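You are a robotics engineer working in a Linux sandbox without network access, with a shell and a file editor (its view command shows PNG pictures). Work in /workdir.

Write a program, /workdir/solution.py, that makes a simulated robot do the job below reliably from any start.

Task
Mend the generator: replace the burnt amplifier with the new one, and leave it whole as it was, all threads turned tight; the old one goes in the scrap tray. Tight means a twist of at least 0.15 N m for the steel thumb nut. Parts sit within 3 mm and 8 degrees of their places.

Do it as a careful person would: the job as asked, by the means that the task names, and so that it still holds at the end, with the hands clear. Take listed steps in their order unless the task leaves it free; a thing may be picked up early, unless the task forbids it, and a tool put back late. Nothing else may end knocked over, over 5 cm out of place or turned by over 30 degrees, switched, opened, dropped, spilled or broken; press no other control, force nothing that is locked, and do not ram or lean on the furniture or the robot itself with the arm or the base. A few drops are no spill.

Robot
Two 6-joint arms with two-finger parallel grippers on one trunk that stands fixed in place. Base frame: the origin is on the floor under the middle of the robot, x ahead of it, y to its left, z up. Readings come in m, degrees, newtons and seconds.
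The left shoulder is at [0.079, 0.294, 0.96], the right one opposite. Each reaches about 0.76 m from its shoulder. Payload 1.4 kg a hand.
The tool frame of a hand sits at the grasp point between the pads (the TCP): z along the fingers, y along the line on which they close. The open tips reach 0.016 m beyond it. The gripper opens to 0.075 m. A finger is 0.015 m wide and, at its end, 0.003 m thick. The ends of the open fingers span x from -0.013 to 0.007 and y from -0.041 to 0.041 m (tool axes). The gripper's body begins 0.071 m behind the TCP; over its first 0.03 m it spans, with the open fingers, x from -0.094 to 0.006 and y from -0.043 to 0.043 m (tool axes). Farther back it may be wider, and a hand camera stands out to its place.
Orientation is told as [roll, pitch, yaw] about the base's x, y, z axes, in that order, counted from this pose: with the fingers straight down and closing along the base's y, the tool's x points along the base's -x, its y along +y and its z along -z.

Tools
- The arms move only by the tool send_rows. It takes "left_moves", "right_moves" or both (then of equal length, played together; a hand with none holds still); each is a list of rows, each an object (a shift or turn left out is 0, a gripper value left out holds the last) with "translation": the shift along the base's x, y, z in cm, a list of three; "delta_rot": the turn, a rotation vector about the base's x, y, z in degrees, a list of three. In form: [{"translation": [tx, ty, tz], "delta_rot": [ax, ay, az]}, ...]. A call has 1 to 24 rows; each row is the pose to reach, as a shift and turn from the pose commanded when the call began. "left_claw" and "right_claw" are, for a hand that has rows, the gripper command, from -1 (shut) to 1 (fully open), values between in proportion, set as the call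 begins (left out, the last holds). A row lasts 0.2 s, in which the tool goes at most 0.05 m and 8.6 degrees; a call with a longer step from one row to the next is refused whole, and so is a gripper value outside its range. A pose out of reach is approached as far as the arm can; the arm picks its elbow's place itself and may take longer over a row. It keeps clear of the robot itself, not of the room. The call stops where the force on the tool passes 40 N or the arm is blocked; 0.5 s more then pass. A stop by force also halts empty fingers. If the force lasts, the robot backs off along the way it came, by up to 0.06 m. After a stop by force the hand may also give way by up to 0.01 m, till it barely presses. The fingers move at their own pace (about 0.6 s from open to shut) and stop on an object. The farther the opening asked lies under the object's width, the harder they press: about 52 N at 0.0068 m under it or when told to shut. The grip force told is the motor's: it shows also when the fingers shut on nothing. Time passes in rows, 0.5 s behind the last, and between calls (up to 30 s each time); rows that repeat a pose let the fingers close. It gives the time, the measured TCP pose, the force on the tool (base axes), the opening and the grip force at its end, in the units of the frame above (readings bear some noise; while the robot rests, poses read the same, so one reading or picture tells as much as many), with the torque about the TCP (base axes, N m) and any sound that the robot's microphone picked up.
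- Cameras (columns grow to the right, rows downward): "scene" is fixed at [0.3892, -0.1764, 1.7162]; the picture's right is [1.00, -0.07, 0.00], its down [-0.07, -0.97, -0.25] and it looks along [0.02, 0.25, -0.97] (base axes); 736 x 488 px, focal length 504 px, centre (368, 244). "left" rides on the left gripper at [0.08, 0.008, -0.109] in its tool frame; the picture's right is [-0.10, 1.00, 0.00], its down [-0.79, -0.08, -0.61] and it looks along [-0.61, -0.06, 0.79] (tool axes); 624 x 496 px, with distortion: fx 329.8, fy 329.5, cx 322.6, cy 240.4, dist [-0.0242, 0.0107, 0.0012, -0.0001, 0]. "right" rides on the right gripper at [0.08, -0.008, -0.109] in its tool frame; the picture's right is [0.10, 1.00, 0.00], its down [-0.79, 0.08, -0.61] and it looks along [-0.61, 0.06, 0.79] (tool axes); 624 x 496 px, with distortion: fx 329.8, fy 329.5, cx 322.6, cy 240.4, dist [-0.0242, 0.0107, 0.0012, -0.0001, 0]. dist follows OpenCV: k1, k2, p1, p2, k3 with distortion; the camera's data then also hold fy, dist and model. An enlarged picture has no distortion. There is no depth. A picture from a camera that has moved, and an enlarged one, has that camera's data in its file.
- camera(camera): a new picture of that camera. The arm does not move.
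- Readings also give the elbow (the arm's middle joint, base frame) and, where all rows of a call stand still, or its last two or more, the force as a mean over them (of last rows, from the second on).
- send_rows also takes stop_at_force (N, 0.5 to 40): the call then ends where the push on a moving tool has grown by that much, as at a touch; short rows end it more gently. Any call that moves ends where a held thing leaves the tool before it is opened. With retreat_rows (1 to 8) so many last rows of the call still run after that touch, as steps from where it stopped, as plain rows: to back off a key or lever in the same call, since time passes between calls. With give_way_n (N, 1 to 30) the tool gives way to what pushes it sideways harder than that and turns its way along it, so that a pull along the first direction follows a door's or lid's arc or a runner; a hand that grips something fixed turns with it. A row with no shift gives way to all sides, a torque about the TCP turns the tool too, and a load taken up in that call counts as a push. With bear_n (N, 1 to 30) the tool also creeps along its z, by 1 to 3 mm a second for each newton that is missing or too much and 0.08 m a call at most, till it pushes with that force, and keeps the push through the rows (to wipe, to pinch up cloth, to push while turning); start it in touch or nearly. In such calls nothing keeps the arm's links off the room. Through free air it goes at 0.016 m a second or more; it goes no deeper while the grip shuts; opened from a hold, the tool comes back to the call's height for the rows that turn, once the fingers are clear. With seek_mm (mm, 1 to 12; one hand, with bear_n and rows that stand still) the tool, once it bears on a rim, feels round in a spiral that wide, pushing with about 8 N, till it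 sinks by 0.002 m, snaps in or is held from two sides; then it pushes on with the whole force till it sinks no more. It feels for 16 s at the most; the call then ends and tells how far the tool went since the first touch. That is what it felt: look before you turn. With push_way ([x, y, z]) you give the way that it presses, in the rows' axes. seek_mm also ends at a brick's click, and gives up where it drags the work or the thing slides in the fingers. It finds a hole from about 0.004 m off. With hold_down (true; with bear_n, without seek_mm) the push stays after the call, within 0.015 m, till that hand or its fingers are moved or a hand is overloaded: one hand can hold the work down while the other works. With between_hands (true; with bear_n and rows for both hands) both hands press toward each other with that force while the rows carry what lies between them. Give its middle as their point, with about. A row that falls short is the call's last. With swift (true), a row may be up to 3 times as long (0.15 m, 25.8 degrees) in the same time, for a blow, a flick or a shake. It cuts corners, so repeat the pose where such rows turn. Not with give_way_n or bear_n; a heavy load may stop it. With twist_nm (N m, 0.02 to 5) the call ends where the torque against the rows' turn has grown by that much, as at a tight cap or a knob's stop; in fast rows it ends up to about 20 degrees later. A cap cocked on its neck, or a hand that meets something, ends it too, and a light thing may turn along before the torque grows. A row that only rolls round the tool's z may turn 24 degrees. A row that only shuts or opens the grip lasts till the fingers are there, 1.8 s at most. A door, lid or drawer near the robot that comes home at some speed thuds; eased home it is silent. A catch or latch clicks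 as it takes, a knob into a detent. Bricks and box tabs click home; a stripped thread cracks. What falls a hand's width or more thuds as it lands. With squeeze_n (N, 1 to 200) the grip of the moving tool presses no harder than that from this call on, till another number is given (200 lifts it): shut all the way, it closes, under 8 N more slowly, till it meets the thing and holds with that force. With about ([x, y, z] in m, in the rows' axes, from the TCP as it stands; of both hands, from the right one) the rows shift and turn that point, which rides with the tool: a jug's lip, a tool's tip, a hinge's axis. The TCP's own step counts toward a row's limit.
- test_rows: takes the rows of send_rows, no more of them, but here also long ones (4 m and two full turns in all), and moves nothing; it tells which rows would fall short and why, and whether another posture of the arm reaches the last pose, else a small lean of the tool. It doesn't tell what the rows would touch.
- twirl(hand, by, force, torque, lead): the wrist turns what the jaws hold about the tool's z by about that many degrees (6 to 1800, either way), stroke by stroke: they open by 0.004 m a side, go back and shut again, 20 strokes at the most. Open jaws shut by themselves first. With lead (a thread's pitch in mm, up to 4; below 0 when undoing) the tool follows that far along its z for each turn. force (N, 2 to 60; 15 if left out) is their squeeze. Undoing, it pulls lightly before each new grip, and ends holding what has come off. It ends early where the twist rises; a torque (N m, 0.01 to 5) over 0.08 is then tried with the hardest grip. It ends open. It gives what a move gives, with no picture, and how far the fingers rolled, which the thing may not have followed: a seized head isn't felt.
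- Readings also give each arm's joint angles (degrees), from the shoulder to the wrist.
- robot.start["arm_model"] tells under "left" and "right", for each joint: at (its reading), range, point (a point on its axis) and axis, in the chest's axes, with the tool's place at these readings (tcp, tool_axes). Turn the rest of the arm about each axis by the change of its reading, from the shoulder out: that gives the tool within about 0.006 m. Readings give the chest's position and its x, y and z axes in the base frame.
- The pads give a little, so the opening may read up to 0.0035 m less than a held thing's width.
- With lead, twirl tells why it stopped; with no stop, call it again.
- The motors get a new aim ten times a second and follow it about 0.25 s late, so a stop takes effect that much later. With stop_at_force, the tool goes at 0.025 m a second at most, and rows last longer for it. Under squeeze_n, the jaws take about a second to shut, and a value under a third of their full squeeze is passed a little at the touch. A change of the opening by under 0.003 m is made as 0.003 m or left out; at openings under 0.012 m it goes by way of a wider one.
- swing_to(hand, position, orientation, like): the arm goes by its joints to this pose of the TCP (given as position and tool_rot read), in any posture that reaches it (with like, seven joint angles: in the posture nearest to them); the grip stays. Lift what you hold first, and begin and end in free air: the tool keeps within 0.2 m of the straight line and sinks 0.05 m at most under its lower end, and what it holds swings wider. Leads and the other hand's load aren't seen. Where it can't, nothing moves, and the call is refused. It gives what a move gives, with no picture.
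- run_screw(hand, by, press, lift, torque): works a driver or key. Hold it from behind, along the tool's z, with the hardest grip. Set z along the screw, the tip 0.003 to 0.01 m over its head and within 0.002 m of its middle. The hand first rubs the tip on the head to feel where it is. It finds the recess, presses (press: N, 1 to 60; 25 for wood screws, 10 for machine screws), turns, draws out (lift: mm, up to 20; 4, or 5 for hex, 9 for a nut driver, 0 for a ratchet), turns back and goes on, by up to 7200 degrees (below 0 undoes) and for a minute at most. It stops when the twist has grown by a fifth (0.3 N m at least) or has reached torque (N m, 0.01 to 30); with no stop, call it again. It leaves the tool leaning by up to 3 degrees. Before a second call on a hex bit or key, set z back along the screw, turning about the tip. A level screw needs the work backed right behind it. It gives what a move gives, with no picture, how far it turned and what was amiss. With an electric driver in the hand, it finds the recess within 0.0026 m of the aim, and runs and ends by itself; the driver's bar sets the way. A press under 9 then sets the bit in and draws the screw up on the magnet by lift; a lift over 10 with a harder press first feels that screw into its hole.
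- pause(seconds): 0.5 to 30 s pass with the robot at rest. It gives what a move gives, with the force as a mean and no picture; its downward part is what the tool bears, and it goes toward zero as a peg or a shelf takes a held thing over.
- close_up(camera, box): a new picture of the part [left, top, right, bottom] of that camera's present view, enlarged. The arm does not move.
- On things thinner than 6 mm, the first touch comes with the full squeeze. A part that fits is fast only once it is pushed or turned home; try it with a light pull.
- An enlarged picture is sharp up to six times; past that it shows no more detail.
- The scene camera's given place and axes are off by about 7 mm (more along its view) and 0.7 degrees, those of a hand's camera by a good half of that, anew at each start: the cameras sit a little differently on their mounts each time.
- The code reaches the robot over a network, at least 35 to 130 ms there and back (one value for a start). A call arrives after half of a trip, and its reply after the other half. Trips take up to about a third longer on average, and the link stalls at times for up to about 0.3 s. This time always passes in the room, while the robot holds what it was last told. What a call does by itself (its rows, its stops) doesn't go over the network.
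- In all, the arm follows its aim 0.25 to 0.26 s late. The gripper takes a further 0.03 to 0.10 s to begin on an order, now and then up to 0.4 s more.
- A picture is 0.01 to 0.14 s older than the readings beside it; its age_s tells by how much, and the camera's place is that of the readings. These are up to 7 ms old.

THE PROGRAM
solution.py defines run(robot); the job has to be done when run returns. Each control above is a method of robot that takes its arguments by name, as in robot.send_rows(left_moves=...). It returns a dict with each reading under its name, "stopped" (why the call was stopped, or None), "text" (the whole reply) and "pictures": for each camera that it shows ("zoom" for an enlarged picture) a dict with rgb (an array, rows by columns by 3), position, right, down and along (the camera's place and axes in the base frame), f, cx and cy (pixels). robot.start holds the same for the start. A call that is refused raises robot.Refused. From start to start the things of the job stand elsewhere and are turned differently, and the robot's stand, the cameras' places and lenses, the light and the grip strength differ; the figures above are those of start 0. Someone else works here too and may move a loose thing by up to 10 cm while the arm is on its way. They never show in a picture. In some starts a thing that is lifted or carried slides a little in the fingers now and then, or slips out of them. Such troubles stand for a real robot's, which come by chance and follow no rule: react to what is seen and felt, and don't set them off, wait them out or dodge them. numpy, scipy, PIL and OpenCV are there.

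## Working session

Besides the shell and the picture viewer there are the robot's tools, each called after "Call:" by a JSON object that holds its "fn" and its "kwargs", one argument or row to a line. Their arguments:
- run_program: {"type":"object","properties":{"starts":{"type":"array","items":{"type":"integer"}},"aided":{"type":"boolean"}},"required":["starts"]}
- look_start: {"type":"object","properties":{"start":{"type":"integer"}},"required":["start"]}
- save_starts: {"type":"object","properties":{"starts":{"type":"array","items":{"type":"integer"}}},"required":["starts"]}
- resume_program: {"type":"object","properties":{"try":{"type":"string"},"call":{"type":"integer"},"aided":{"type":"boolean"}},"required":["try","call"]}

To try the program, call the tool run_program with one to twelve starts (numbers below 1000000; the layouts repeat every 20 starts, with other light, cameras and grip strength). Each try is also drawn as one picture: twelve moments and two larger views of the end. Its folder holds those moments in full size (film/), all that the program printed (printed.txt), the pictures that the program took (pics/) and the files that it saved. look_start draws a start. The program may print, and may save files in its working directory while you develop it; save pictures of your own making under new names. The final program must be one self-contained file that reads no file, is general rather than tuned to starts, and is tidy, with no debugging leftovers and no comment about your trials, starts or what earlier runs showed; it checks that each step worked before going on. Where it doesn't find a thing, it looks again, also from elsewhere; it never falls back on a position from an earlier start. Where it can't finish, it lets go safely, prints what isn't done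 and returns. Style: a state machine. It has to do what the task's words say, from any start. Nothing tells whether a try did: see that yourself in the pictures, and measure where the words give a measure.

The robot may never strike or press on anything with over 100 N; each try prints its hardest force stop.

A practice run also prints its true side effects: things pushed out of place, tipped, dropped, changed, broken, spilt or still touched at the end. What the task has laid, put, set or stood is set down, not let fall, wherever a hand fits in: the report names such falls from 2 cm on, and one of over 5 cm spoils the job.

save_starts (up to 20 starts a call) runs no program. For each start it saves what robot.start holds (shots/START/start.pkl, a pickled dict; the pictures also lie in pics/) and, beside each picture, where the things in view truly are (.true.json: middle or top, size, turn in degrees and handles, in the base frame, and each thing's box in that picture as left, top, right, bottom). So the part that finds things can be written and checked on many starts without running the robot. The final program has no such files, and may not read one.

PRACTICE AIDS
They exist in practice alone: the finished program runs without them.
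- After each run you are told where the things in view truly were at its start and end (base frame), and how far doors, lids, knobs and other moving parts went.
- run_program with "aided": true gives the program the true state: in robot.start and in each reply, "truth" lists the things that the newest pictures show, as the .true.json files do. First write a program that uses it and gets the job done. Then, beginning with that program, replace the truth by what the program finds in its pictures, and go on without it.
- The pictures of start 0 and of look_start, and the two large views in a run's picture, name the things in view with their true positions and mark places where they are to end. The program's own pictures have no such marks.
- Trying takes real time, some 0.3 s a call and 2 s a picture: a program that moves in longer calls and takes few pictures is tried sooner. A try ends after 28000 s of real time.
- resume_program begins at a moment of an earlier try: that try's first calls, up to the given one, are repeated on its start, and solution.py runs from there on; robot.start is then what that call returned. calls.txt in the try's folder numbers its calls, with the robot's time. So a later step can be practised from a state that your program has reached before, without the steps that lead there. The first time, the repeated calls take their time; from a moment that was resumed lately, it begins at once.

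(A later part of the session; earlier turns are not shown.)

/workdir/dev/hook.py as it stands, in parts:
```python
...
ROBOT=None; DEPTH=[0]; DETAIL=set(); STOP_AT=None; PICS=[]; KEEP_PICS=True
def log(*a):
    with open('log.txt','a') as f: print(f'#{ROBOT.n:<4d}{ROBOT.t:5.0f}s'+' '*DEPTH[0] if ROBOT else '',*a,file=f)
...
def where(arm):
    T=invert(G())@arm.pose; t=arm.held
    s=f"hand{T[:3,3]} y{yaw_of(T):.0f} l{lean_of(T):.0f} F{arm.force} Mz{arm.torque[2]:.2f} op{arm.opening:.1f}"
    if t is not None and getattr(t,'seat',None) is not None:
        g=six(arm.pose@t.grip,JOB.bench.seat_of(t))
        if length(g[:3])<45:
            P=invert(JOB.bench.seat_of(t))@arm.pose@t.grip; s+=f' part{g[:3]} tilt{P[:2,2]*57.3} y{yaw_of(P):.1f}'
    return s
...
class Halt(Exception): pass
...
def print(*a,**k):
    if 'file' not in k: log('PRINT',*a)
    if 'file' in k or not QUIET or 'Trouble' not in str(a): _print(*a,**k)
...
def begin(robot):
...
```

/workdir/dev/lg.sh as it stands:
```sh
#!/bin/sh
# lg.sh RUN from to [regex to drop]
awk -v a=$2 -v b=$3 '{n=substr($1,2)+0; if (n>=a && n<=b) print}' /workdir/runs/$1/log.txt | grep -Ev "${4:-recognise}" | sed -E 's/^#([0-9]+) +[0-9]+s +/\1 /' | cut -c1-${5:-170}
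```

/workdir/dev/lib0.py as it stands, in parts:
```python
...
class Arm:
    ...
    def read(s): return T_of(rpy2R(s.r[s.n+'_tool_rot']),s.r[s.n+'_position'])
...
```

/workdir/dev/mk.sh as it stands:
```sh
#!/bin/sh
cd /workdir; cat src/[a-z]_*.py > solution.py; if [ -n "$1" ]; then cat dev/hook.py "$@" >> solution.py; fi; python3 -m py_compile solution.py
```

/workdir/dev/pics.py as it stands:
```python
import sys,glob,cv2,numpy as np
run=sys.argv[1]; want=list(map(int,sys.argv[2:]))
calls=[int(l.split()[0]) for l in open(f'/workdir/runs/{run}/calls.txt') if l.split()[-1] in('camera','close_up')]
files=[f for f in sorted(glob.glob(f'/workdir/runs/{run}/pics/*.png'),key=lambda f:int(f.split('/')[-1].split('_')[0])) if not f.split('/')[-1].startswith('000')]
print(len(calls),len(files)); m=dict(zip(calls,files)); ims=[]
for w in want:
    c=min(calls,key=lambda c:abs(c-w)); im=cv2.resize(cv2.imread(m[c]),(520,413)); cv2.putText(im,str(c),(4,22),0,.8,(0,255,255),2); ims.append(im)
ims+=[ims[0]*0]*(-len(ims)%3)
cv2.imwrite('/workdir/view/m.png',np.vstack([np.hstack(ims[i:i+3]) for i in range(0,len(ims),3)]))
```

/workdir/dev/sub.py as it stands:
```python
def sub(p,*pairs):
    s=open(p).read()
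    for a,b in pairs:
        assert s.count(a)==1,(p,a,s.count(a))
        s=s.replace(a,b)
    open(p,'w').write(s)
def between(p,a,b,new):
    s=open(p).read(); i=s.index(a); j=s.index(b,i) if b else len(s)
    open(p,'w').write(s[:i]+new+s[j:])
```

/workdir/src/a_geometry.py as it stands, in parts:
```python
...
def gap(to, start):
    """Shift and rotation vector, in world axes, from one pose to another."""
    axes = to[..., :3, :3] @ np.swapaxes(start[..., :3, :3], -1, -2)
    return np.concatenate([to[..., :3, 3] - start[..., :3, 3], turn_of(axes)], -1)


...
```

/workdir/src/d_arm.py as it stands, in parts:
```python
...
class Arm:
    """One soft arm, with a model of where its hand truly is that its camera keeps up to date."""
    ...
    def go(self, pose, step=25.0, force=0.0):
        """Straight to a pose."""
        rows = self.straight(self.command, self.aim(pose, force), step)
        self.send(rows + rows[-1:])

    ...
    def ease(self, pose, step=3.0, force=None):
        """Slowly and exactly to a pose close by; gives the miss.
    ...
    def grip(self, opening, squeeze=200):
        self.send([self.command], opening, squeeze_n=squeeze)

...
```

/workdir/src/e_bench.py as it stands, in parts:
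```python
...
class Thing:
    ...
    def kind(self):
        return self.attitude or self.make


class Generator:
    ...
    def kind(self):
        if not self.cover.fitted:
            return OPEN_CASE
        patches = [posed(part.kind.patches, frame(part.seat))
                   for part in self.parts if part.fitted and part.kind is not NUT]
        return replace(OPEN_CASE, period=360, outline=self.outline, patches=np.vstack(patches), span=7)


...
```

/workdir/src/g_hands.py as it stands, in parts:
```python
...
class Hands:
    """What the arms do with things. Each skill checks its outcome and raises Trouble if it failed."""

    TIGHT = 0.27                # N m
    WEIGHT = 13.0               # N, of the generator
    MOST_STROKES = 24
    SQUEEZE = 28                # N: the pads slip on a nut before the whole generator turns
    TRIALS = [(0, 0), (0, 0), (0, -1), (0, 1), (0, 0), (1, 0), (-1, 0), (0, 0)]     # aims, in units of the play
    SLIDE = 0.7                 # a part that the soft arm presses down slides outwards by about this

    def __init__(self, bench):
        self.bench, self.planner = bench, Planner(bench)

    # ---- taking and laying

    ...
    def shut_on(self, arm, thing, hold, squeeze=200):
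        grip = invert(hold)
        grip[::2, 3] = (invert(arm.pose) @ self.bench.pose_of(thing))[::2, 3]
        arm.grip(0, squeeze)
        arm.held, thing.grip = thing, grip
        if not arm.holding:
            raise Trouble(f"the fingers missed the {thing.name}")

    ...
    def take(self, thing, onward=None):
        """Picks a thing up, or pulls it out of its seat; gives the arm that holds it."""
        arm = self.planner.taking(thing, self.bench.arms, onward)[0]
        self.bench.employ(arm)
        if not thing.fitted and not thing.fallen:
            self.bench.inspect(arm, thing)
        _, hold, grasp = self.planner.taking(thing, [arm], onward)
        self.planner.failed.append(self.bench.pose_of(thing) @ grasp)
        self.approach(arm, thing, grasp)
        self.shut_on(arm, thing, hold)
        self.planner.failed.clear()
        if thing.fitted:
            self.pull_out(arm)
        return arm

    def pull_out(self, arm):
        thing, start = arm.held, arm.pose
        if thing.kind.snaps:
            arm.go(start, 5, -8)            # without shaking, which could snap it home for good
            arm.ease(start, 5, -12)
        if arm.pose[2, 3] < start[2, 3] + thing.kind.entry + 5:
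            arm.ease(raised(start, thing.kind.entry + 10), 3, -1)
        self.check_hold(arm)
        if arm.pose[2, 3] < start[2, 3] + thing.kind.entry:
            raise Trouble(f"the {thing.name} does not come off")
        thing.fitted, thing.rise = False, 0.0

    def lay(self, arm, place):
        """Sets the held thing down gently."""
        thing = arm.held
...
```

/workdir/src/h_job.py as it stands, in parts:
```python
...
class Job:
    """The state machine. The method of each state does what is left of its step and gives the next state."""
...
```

```bash
cd /workdir && cat runs/051_start123/log.txt
```

```text
#53      0s start [441.3 134.6 803.3] [-1.2, -0.2, 0.8] 0.0204 ['heard: pop']
#53      0s pause [441.4 134.6 803.3] [-0.9, -0.2, 0.8] 0.0204 []
#53      0s pause [441.4 134.5 803.3] [-0.8, -0.3, 0.9] 0.0204 []
#53      0s pause [441.4 134.5 803.3] [-0.5, 0.9, 0.0] 0.0204 []
#53      0s up 0.1 [441.4 134.5 803.4] [-0.1, 0.2, -0.2] 0.0204 []
#53      0s up 0.1 [441.2 134.6 803.6] [-0.3, 0.8, 0.0] 0.0204 []
#53      0s up 0.1 [441.  134.8 803.7] [0.3, 0.2, 0.3] 0.0204 []
#53      0s up 0.2 [440.8 135.1 804.3] [-0.2, 0.6, -2.8] 0.0204 ['heard: snap']
#53      0s up 0.2 [440.4 134.8 804.3] [-2.1, 1.8, -6.6] 0.0204 []
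#53      0s up 0.3 [439.9 134.7 804.5] [-1.4, 1.3, -6.0] 0.0204 []
```

```bash
cd /workdir && grep -h -A1 "shut_on: hand\[ *-\?\(2[89]\|3[01]\)\.[0-9]* *-2" runs/0[3-5]*/log.txt | grep -B1 pull_out | grep shut_on | sed -E 's/.*hand\[ *(-?)[0-9].*\] (y-?[0-9]+) l.*/\1 \2/' | sort | uniq -c | sort -rn | head; cat > dev/x1.py <<'E'
RESUME='050_start123/ck_76.pkl'
def run(robot):
    J=begin(robot); b=J.bench; arm=b.arms[0]
    def say(r,tag):
        log(tag,np.array(r['left_position'])*1000,r['left_tool_rot'],r['left_contact_force'],r['left_moment'],r['left_opening'],[l for l in r['text'].split('\n') if 'heard' in l],r['stopped'])
        return 'pop' in r['text']
    def mv(tag,rows,**k):
        if say(robot.send_rows(left_moves=[{'translation':list(np.array(r[:3])/10),'delta_rot':list(map(float,r[3:]))} for r in rows],**k),tag): raise Halt()
    say(robot.start,'start')
    try:
        mv('up',[(0,0,4,0,0,0),(0,0,8,0,0,0),(0,0,8,0,0,0)])
        mv('twist',[(0,0,0,0,0,a) for a in (5,10,15,15)])
        mv('twist',[(0,0,0,0,0,-a) for a in (5,10,15,20,25,30,30)])
        mv('twist',[(0,0,0,0,0,a) for a in (5,10,15,15)])
        for ax in ((1,0,0),(0,1,0)):
            mv('rock',[(0,0,0,*np.multiply(ax,a)) for a in (4,8,8)])
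            mv('rock',[(0,0,0,*np.multiply(ax,-a)) for a in (4,8,12,16,16)])
            mv('rock',[(0,0,0,*np.multiply(ax,a)) for a in (4,8,8)])
        mv('down',[(0,0,-4,0,0,0),(0,0,-8,0,0,0),(0,0,-8,0,0,0)])
        for h in (20,30,40):
            mv(f'jerk{h}',[(0,0,h,0,0,0),(0,0,8,0,0,0),(0,0,4,0,0,0),(0,0,0,0,0,0),(0,0,0,0,0,0)],swift=True)
    except Halt: pass
E
dev/mk.sh dev/x1.py
```

```text
     96  y-15
     68 - y30
     24 - y45
      2  y120
      1  y-16
      1  y-14
```

Call:
{"fn": "resume_program", "kwargs": {
  "try": "050_start123",
  "call": 82
}}

```text
start 123: the program ran to its end; ended at 179 s after 14 calls; force stops 0; side effects: tg knob2 is still touched; picture: runs/052_start123/film.png
truly, at the start (base frame, m): generator cover middle [0.477, 0.159, 0.79], turned -45.0 degrees; amplifier middle [0.472, 0.028, 0.756], turned 95.0 degrees; steel thumb nut middle [0.456, 0.22, 0.792], turned -45.0 degrees; steel thumb nut middle [0.538, 0.138, 0.792], turned -45.0 degrees; ribbed knob middle [0.436, 0.161, 0.794], turned -45.0 degrees; ribbed knob middle [0.479, 0.118, 0.794], turned -45.0 degrees; scrap tray top [0.686, 0.007, 0.75], turned 135.0 degrees; generator case middle [0.477, 0.159, 0.771], turned -45.0 degrees; repair work board middle [0.491, 0.173, 0.747], turned -45.0 degrees; folded club t-shirt middle [0.302, 0.638, 0.771], turned -44.0 degrees; folded club t-shirt middle [0.305, 0.647, 0.75], turned -46.0 degrees; generator leaflet middle [0.704, 0.376, 0.873], turned -40.0 degrees
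truly, at the end (base frame, m): generator cover middle [0.439, 0.178, 0.791], turned -47.0 degrees; amplifier middle [0.472, 0.028, 0.756], turned 95.0 degrees; steel thumb nut middle [0.499, 0.155, 0.792], turned -47.0 degrees; ribbed knob middle [0.503, 0.255, 0.754], turned -45.0 degrees; ribbed knob middle [0.439, 0.137, 0.795], turned -47.0 degrees; scrap tray top [0.686, 0.007, 0.75], turned 135.0 degrees; generator case middle [0.439, 0.178, 0.772], turned -47.0 degrees; repair work board middle [0.491, 0.173, 0.747], turned -45.0 degrees; scrap tray middle [0.686, 0.007, 0.758], turned -45.0 degrees; generator leaflet middle [0.704, 0.376, 0.873], turned -40.0 degrees
```

```bash
cd /workdir && cat runs/052_start123/log.txt
```

```text
#76      0s start [442.3 133.5 804.2] [0.8, -3.2, -59.2] [-0.1, -0.6, 0.8] [0.0, 0.02, 0.0] 0.0204 [] None
#76      0s up [441.4 133.7 805.1] [0.7, -3.1, -59.2] [-0.1, -0.3, -2.7] [0.01, -0.01, 0.01] 0.0204 [] None
#76      0s twist [441.7 134.2 804.9] [0.5, -3.1, -45.7] [-1.0, 2.1, -3.6] [-0.18, 0.26, -0.05] 0.0204 [] None
#76      0s twist [442.1 133.3 805.1] [0.4, -2.7, -72.4] [2.1, -2.0, -1.2] [-0.01, -0.44, 0.13] 0.0204 [] None
#76      0s twist [441.3 134.5 804.7] [0.9, -2.9, -60.4] [-2.5, 3.1, -5.1] [-0.09, 0.14, -0.06] 0.0204 [] None
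#76      0s rock [439.8 131.5 804.3] [2.7, 2.0, -59.2] [-2.6, 4.1, -4.2] [-0.49, 0.19, -0.03] 0.0204 [] None
#76      0s rock [443.9 136.  806.4] [-1.8, -8.3, -58.9] [3.1, -3.7, -1.0] [0.51, -0.24, 0.07] 0.0204 [] None
#76      0s rock [441.1 133.6 805. ] [-0.2, -4.2, -59.5] [-3.4, 2.5, -2.9] [-0.24, -0.19, 0.0] 0.0204 [] None
#76      0s rock [444.5 135.4 807.3] [-4.5, 1.1, -59.1] [-3.1, 0.9, -3.4] [0.0, -0.51, 0.04] 0.0204 [] None
#76      0s rock [440.4 130.1 806.7] [5.4, -7.7, -60.1] [5.7, -2.1, 0.0] [-0.13, 0.71, -0.06] 0.0207 [] None
#76      0s rock [441.4 132.8 804.9] [0.9, -3.5, -59.2] [-3.9, 1.4, -4.3] [-0.1, -0.35, 0.0] 0.0204 [] None
#76      0s down [442.1 132.2 804.3] [1.0, -3.7, -59.2] [-3.5, 0.5, -0.4] [-0.04, -0.24, -0.01] 0.0204 [] None
#76      0s jerk20 [442.2 132.5 804.3] [0.9, -3.6, -59.1] [-2.4, 0.6, -0.9] [0.03, -0.24, -0.01] 0.0204 [] None
#76      0s jerk30 [441.5 132.3 804.6] [0.4, -3.5, -59.2] [-2.1, -0.4, -2.1] [0.02, -0.28, -0.01] 0.0204 [] None
#76      0s jerk40 [439.1 132.3 804.9] [-0.1, -2.9, -59.3] [-0.5, -0.9, -0.7] [0.18, -0.22, -0.05] 0.0204 [] None
```

```bash
cd /workdir && cat > dev/x1.py <<'E'
RESUME='050_start123/ck_53.pkl'
def run(robot):
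    J=begin(robot); b=J.bench; arm=b.arms[0]
    def say(r,tag):
        log(tag,np.array(r['left_position'])*1000,r['left_tool_rot'],r['left_contact_force'],r['left_moment'],r['left_opening'],[l for l in r['text'].split('\n') if 'heard' in l],r['stopped'])
    def mv(tag,rows,**k):
        say(robot.send_rows(left_moves=[{'translation':list(np.array(r[:3])/10),'delta_rot':list(map(float,r[3:]))} for r in rows],**k),tag)
    say(robot.start,'start')
    if robot.start['left_opening']>.03:
        mv('shut',[(0,0,0,0,0,0)],left_claw=-1,squeeze_n=15)
    mv('up',[(0,0,15,0,0,0),(0,0,15,0,0,0)])
E
dev/mk.sh dev/x1.py
```

```text
(no output)
```

Call:
{"fn": "resume_program", "kwargs": {
  "try": "050_start123",
  "call": 73
}}

```text
start 123: the program ran to its end; ended at 144 s after 1 calls; force stops 0; side effects: tg knob2 is still touched; picture: runs/053_start123/film.png
truly, at the start (base frame, m): generator cover middle [0.477, 0.159, 0.79], turned -45.0 degrees; amplifier middle [0.472, 0.028, 0.756], turned 95.0 degrees; steel thumb nut middle [0.456, 0.22, 0.792], turned -45.0 degrees; steel thumb nut middle [0.538, 0.138, 0.792], turned -45.0 degrees; ribbed knob middle [0.436, 0.161, 0.794], turned -45.0 degrees; ribbed knob middle [0.479, 0.118, 0.794], turned -45.0 degrees; scrap tray top [0.686, 0.007, 0.75], turned 135.0 degrees; generator case middle [0.477, 0.159, 0.771], turned -45.0 degrees; repair work board middle [0.491, 0.173, 0.747], turned -45.0 degrees; folded club t-shirt middle [0.302, 0.638, 0.771], turned -44.0 degrees; folded club t-shirt middle [0.305, 0.647, 0.75], turned -46.0 degrees; generator leaflet middle [0.704, 0.376, 0.873], turned -40.0 degrees
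truly, at the end (base frame, m): generator cover middle [0.442, 0.181, 0.79], turned -45.0 degrees; amplifier middle [0.472, 0.028, 0.756], turned 95.0 degrees; steel thumb nut middle [0.503, 0.159, 0.792], turned -45.0 degrees; ribbed knob middle [0.503, 0.255, 0.754], turned -45.0 degrees; ribbed knob middle [0.443, 0.14, 0.801], turned -45.0 degrees; scrap tray top [0.686, 0.007, 0.75], turned 135.0 degrees; generator case middle [0.442, 0.181, 0.771], turned -45.0 degrees; repair work board middle [0.491, 0.173, 0.747], turned -45.0 degrees; scrap tray middle [0.686, 0.007, 0.758], turned -45.0 degrees; generator leaflet middle [0.704, 0.376, 0.873], turned -40.0 degrees
```

Call:
{"fn": "resume_program", "kwargs": {
  "try": "050_start123",
  "call": 72
}}

```text
start 123: the program ran to its end; ended at 145 s after 2 calls; force stops 0; side effects: tg knob2 is still touched; picture: runs/054_start123/film.png
truly, at the start (base frame, m): generator cover middle [0.477, 0.159, 0.79], turned -45.0 degrees; amplifier middle [0.472, 0.028, 0.756], turned 95.0 degrees; steel thumb nut middle [0.456, 0.22, 0.792], turned -45.0 degrees; steel thumb nut middle [0.538, 0.138, 0.792], turned -45.0 degrees; ribbed knob middle [0.436, 0.161, 0.794], turned -45.0 degrees; ribbed knob middle [0.479, 0.118, 0.794], turned -45.0 degrees; scrap tray top [0.686, 0.007, 0.75], turned 135.0 degrees; generator case middle [0.477, 0.159, 0.771], turned -45.0 degrees; repair work board middle [0.491, 0.173, 0.747], turned -45.0 degrees; folded club t-shirt middle [0.302, 0.638, 0.771], turned -44.0 degrees; folded club t-shirt middle [0.305, 0.647, 0.75], turned -46.0 degrees; generator leaflet middle [0.704, 0.376, 0.873], turned -40.0 degrees
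truly, at the end (base frame, m): generator cover middle [0.442, 0.18, 0.79], turned -45.0 degrees; amplifier middle [0.472, 0.028, 0.756], turned 95.0 degrees; steel thumb nut middle [0.503, 0.159, 0.792], turned -45.0 degrees; ribbed knob middle [0.503, 0.255, 0.754], turned -45.0 degrees; ribbed knob middle [0.443, 0.14, 0.797], turned -45.0 degrees; scrap tray top [0.686, 0.007, 0.75], turned 135.0 degrees; generator case middle [0.442, 0.18, 0.771], turned -45.0 degrees; repair work board middle [0.491, 0.173, 0.747], turned -45.0 degrees; scrap tray middle [0.686, 0.007, 0.758], turned -45.0 degrees; generator leaflet middle [0.704, 0.376, 0.873], turned -40.0 degrees
```

```bash
cd /workdir && cat runs/053_start123/log.txt runs/054_start123/log.txt
```

```text
#53      0s start [441.3 134.6 803.3] [0.7, -3.0, -59.4] [-1.2, -0.2, 0.8] [0.02, -0.02, 0.01] 0.0204 ['heard: pop'] None
#53      0s up [440.5 135.  811. ] [0.4, -2.6, -59.4] [-0.4, -0.3, -1.1] [-0.02, -0.08, 0.01] 0.0204 [] None
#53      0s start [440.8 134.5 803.5] [0.6, -3.0, -59.4] [-0.7, 0.2, 0.1] [0.0, -0.01, -0.02] 0.0384 [] None
#53      0s shut [441.  134.5 803.5] [0.7, -3.0, -59.4] [-0.7, 0.2, 1.1] [-0.03, 0.06, 0.01] 0.0211 [] None
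#53      0s up [440.1 134.8 806.9] [0.4, -2.7, -59.4] [0.4, 1.3, -1.7] [-0.02, 0.0, 0.03] 0.0211 ['heard: pop'] None
```

```bash
cd /workdir && python3 - <<'E'
import glob,re,collections
c=collections.Counter()
for f in glob.glob('runs/04[4-7]*/log.txt')+glob.glob('runs/050*/log.txt'):
    L=open(f).read().split('\n')
    for i,l in enumerate(L):
        if 'pull_out' in l and 'pop' in L[i+1]:
            n=lambda s:int(s[1:5]); who=[x for x in L[:i] if ' take ' in x][-1].split('take')[1].split()[1]
            c[who,n(L[i+1])-n(l)]+=1
print(c)
exec(open('dev/sub.py').read())
sub('src/g_hands.py',
('''        self.shut_on(arm, thing, hold)
        self.planner.failed.clear()''','''        self.shut_on(arm, thing, hold, self.SQUEEZE if thing.fitted and thing.kind.snaps else 200)
        self.planner.failed.clear()'''),
('''            arm.go(start, 5, -8)            # without shaking, which could snap it home for good
            arm.ease(start, 5, -12)
''','''            arm.go(start, 45, -11)          # in one tug: a push fit that creeps out snaps home for good
            arm.ease(start, 5, -13)
'''),
('''        thing.fitted, thing.rise = False, 0.0

''','''        thing.fitted, thing.rise = False, 0.0
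        arm.grip(0)

'''),
('''                    self.pull_out(arm)
                    arm.grip(0)
''','''                    self.pull_out(arm)
'''),
("SQUEEZE = 28                # N: the pads slip on a nut before the whole generator turns","SQUEEZE = 28                # N: the pads neither jolt a push fit loose nor turn the generator by a nut"))
E
grep -n "FIT_COVER\|TIGHTEN" runs/050_start129/log.txt | head -20 | cut -c1-50| tr '\n' ' '; dev/lg.sh 050_start129 225 420 'recognise|taking|regard' 170
```

```text
Counter({('knob', 1): 57, ('amplifier', 2): 34, ('knob', 2): 12})
90:#293   596s ===== FIT_COVER 101:#300   607s ===== FIT_COVER 110:#305   617s ===== FIT_COVER 126:#323   656s ===== FIT_COVER 155:#365   745s ===== FIT_COVER 200:#427   866s ===== TIGHTEN_NUTS 249 trial 2 land [-1.5 -0.5] rest [-0.9 -0.5  6.2]
273 trial 4 land [-0.8  0.3] rest [-0.4  0.2  7.2]
287 trial 5 land [-1.4  0.3] rest [-0.4 -0.3  6. ]
288 !! heard: snap
289 push_home: True [-0.5 -0.5  1.3]
293 offset_of: new amplifier [-0.2  0.3  0.2  0.5  0.2  0. ] m=0.99 s=1.00 true 
293 ===== FIT_COVER
293 fit_part cover
293 insert cover
295 take cover .
295 inspect L cover
298 measure: cover True m=1.00 s=0.97 G[-169.4   28.7    0.4    0.1    0.3   -0.2] d[-3.7  0.4  0.4]
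300 measure: cover False m=0.48 s=0.72 G[-165.4    9.9   -0.1    0.     0.4   -0.7] d[-10.1 -16.3  -0.5]
300 PRINT Trouble in 'put the cover on': the cover has been moved.
300 ===== FIT_COVER
300 fit_part cover
300 insert cover
302 take cover .
302 inspect L cover
305 measure: cover True m=1.00 s=0.60 G[-220.4   11.8    0.6    0.1    0.4   -0.5] d[-6.   1.6  0.6]
305 PRINT Trouble in 'put the cover on': no hand can get at the cover.
305 ===== FIT_COVER
305 fit_part cover
305 insert cover
309 sight r surprise [ 2.3 -2.3  0.8  0.3 -0.1 -0.3] 
309 take cover .
309 inspect R cover
312 measure: cover True m=0.90 s=0.88 G[-222.2   10.6    3.     0.     0.6   -0.7] d[-4.6 -2.1  3. ]
315 measure: cover True m=0.94 s=0.76 G[-221.2   10.3    2.1    0.1    0.2   -0.8] d[ 0.5 -0.9 -0.9]
317 measure: cover True m=0.97 s=0.54 G[-220.5   10.5    2.1    0.     0.1   -0.8] d[ 0.7 -0.4 -0. ]
318 shut_on: hand[-213.6   22.3   24.6] y-1 l28 F[-1.2 -2.7 -0.8] Mz0.00 op46.4
320 lay R G[-165   32    0]y-0l0
323 PRINT Trouble in 'put the cover on': something is in the way of the cover.
323 ===== FIT_COVER
326 lay R G[231  49   0]y180l0
331 free cover fallen False fitted False G[229  48   0]y-180l0
331 ===== fit_part cover
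331 fit_part cover
331 insert cover
334 take cover .
334 inspect R cover
337 measure: cover True m=1.00 s=1.00 G[ 230.8   49.9   -0.5    0.5   -0.4 -179.9] d[-2.6 -0.5 -0.5]
340 measure: cover True m=1.00 s=0.79 G[ 228.5   48.4   -1.5    0.2   -0.3 -179.8] d[-2.6  0.5 -0.9]
342 measure: cover True m=1.00 s=0.74 G[ 228.1   49.2   -0.7    0.5   -0.1 -179.7] d[0.2 0.8 0.8]
343 shut_on: hand[230.1  34.5  20.5] y-45 l7 F[ 2.  -0.4  1. ] Mz0.00 op46.4
345 lay R G[253   3   0]y180l0
353 take cover .
353 inspect R cover
356 measure: cover True m=0.97 s=0.98 G[255.7   0.3   0.2  -0.6   0.6 179.8] d[1.9 3.2 0.2]
359 measure: cover True m=1.00 s=0.77 G[255.   -0.2  -0.2  -0.8   0.2 180. ] d[-0.9  0.1 -0.4]
362 measure: cover True m=1.00 s=0.74 G[ 253.4    0.2   -0.6    0.8   -0.3 -179.9] d[-0.8  1.4 -0.3]
364 shut_on: hand[253.9 -13.4  20.9] y-30 l0 F[-2.1 -0.7 -1.2] Mz-0.02 op47.1
365 !! stopped in row 7 (right hand): the held thing left the tool; the commanded pose is now the measured one
365 PRINT Trouble in 'put the cover on': the right arm stopped: stopped in row 7 (right hand): the held thing left the tool; the commanded pose is now the measured one.
365 ===== FIT_COVER
366 free cover fallen True fitted False G[223   1   0]y-165l0
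366 rescue cover
366 seek cover
369 SPOT cover 160 True 0 [257.1 -10.   12.7] l10 TRUTH []
369 take cover
371 measure: cover True m=0.85 s=0.91 G[258.7 -12.   12.1   5.3  14.5 177.4] d[-0.3 -2.5 -0.6]
373 shut_on: hand[258.  -26.6  38.3] y73 l11 F[-0.5  0.3  0.9] Mz0.01 op47.3
375 lay R G[231  49   0]y150l0
380 seek cover
383 SPOT cover 160 True 0 [232.7  48.3   0.6] l0 TRUTH []
383 RESCUED cover
383 ===== fit_part cover
383 fit_part cover
383 insert cover
386 take cover .
386 inspect R cover
389 measure: cover True m=1.00 s=1.00 G[232.3  48.2  -0.3   0.3   0.4 150.4] d[ 4.  -2.1 -0.3]
392 measure: cover True m=1.00 s=0.83 G[231.   46.7  -1.   -0.4   0.1 150.4] d[-1.9 -0.2 -0.7]
394 measure: cover True m=1.00 s=0.73 G[230.8  46.5  -1.2  -0.3   0.2 150.4] d[-0.4  0.  -0.2]
395 shut_on: hand[225.4  34.4  20.9] y-45 l7 F[ 1.7  0.1 -0.5] Mz0.03 op47.1
397 lay R G[236  32   0]y150l0
405 take cover .
405 inspect R cover
408 measure: cover True m=1.00 s=0.98 G[239.2  28.2   0.1  -0.1   0.5 150.4] d[-2.8  0.5  0.1]
411 measure: cover True m=0.99 s=0.80 G[236.5  27.4  -0.3  -0.5   0.5 150.6] d[-2.4  1.3 -0.3]
413 measure: cover True m=0.96 s=0.74 G[236.3  28.   -0.7  -0.5   0.4 150.6] d[ 0.2  0.6 -0.4]
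414 shut_on: hand[230.   16.1  22.3] y-179 l0 F[ 0.5 -0.2 -0.4] Mz0.00 op47.1
418 ease: miss[-1.2  1.6  3.6] sag[ 0.6  0.7  3.4  0.2 -0.2  0. ] F[3.9 2.5 0.1]
```

View /workdir/runs/050_start129/film.png

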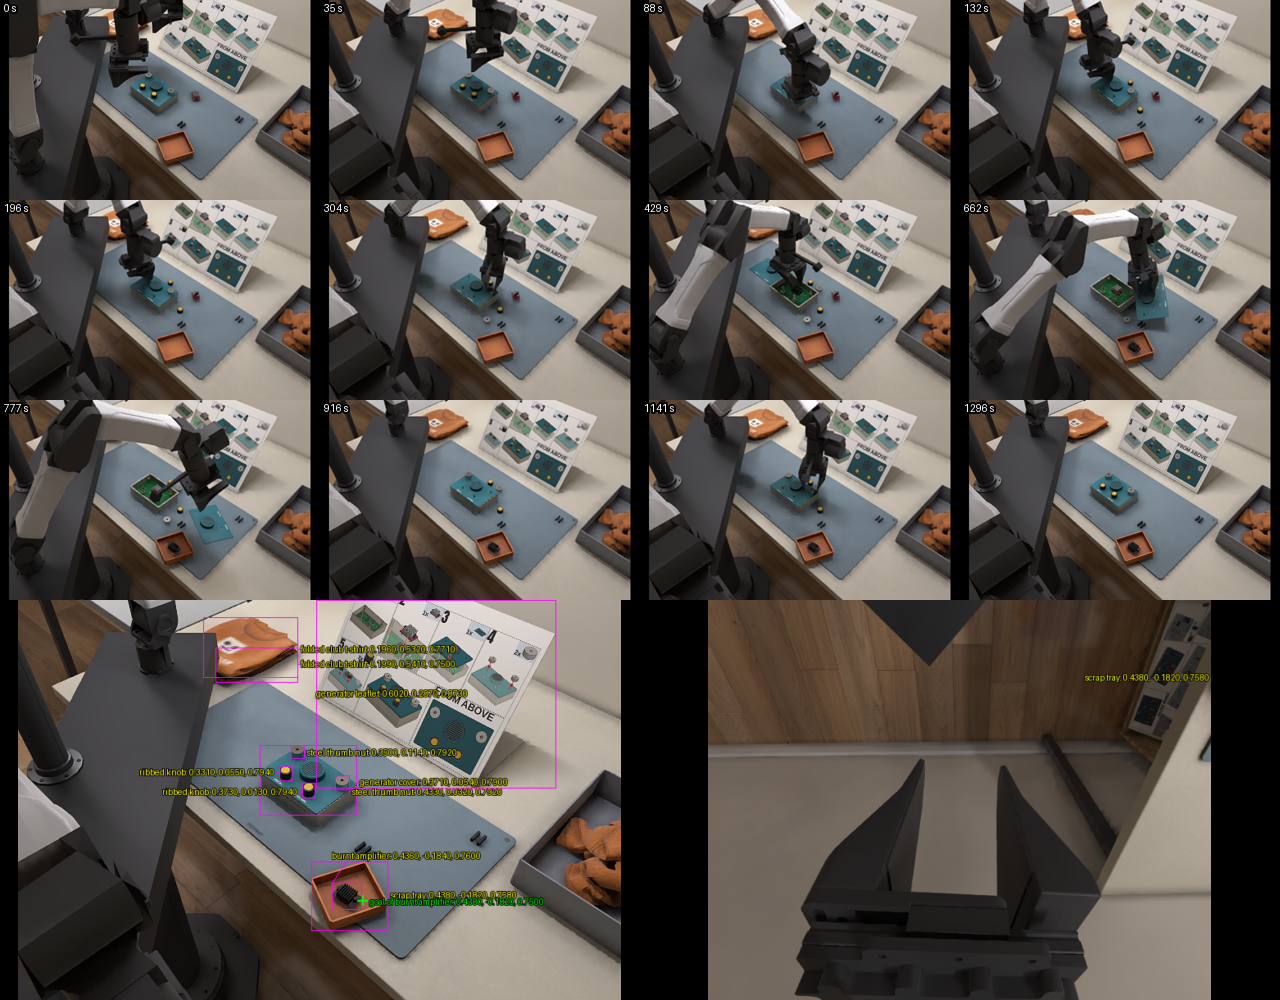

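```bash
cd /workdir && python3 dev/pics.py 050_start129 297 304 311 319 321 325; cp view/m.png view/m2.png; dev/lg.sh 050_start129 160 250 'recognise|taking|regard|measure' 150
```

```text
226 226
164 ===== LIFT_COVER
166 take cover
172 shut_on: hand[-0.2 12.8 57.8] y15 l0 F[ 0.8 -0.6  0.5] Mz-0.01 op47.1 part[ 0.5 -0.   0.3] tilt[-0.  0.] y-0.0
172 pull_out L
175 lay L G[-171   27    0]y-0l0
180 ===== SCRAP_AMPLIFIER
181 inspect R scrap tray
184 take burnt amplifier .
190 shut_on: hand[-0.3 16.  39.6] y-180 l0 F[1.  1.2 0.2] Mz0.02 op22.9 part[-0.3  0.1  0. ] tilt[-0.  -0.3] y0.1
190 pull_out R
192 !! heard: pop
192 lay R G[ 214 -117    4]y-175l0
198 inspect R scrap tray
203 ===== FIT_AMPLIFIER
203 fit_part new amplifier
203 insert new amplifier
203 take new amplifier .
204 inspect L new amplifier
213 shut_on: hand[113.7 105.1  35.8] y-37 l15 F[ 1.  -0.6 -0.2] Mz0.00 op23.8
249 trial 2 land [-1.5 -0.5] rest [-0.9 -0.5  6.2]
```

View /workdir/view/m2.png

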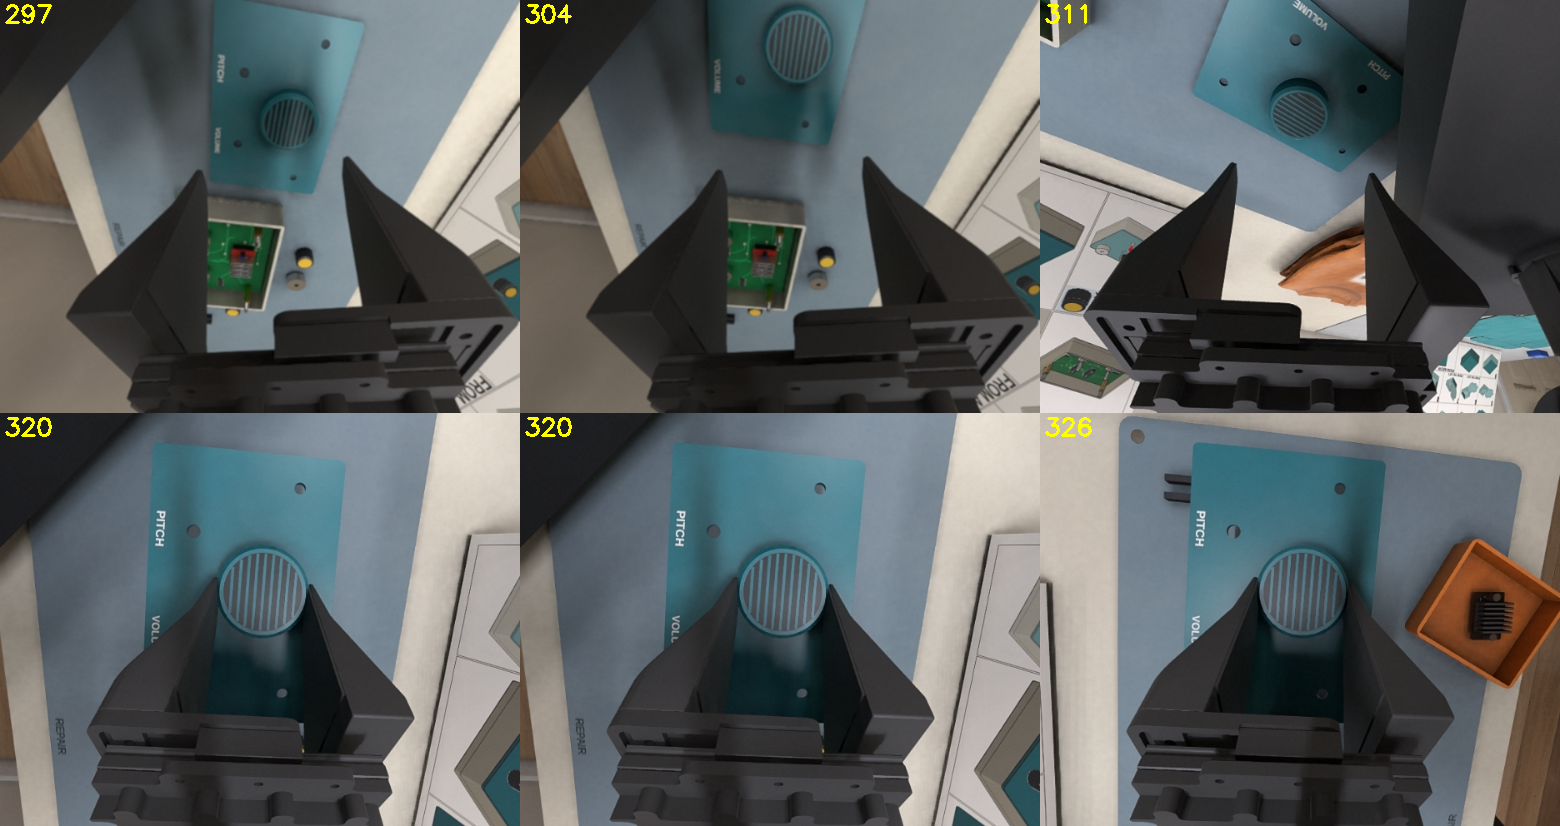

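```bash
cd /workdir && cat > dev/y1.py <<'E'
Job.ATTEMPTS=6
_go=Arm.go
def go(self,pose,step=25.0,force=0.0):
    p=self.pose; _go(self,pose,step,force)
    if force: log('TUG',self.held.name,(self.pose-p)[:3,3],self.force)
Arm.go=go
_lay=Hands.lay
def lay(self,arm,place):
    try: _lay(self,arm,place)
    except Trouble: log('LAYFAIL',where(arm),gap(arm.command,arm.read),ROBOT.last['text'][-300:].replace('\n','|')); raise
Hands.lay=lay
E
dev/mk.sh dev/y1.py
```

```text
(no output)
```

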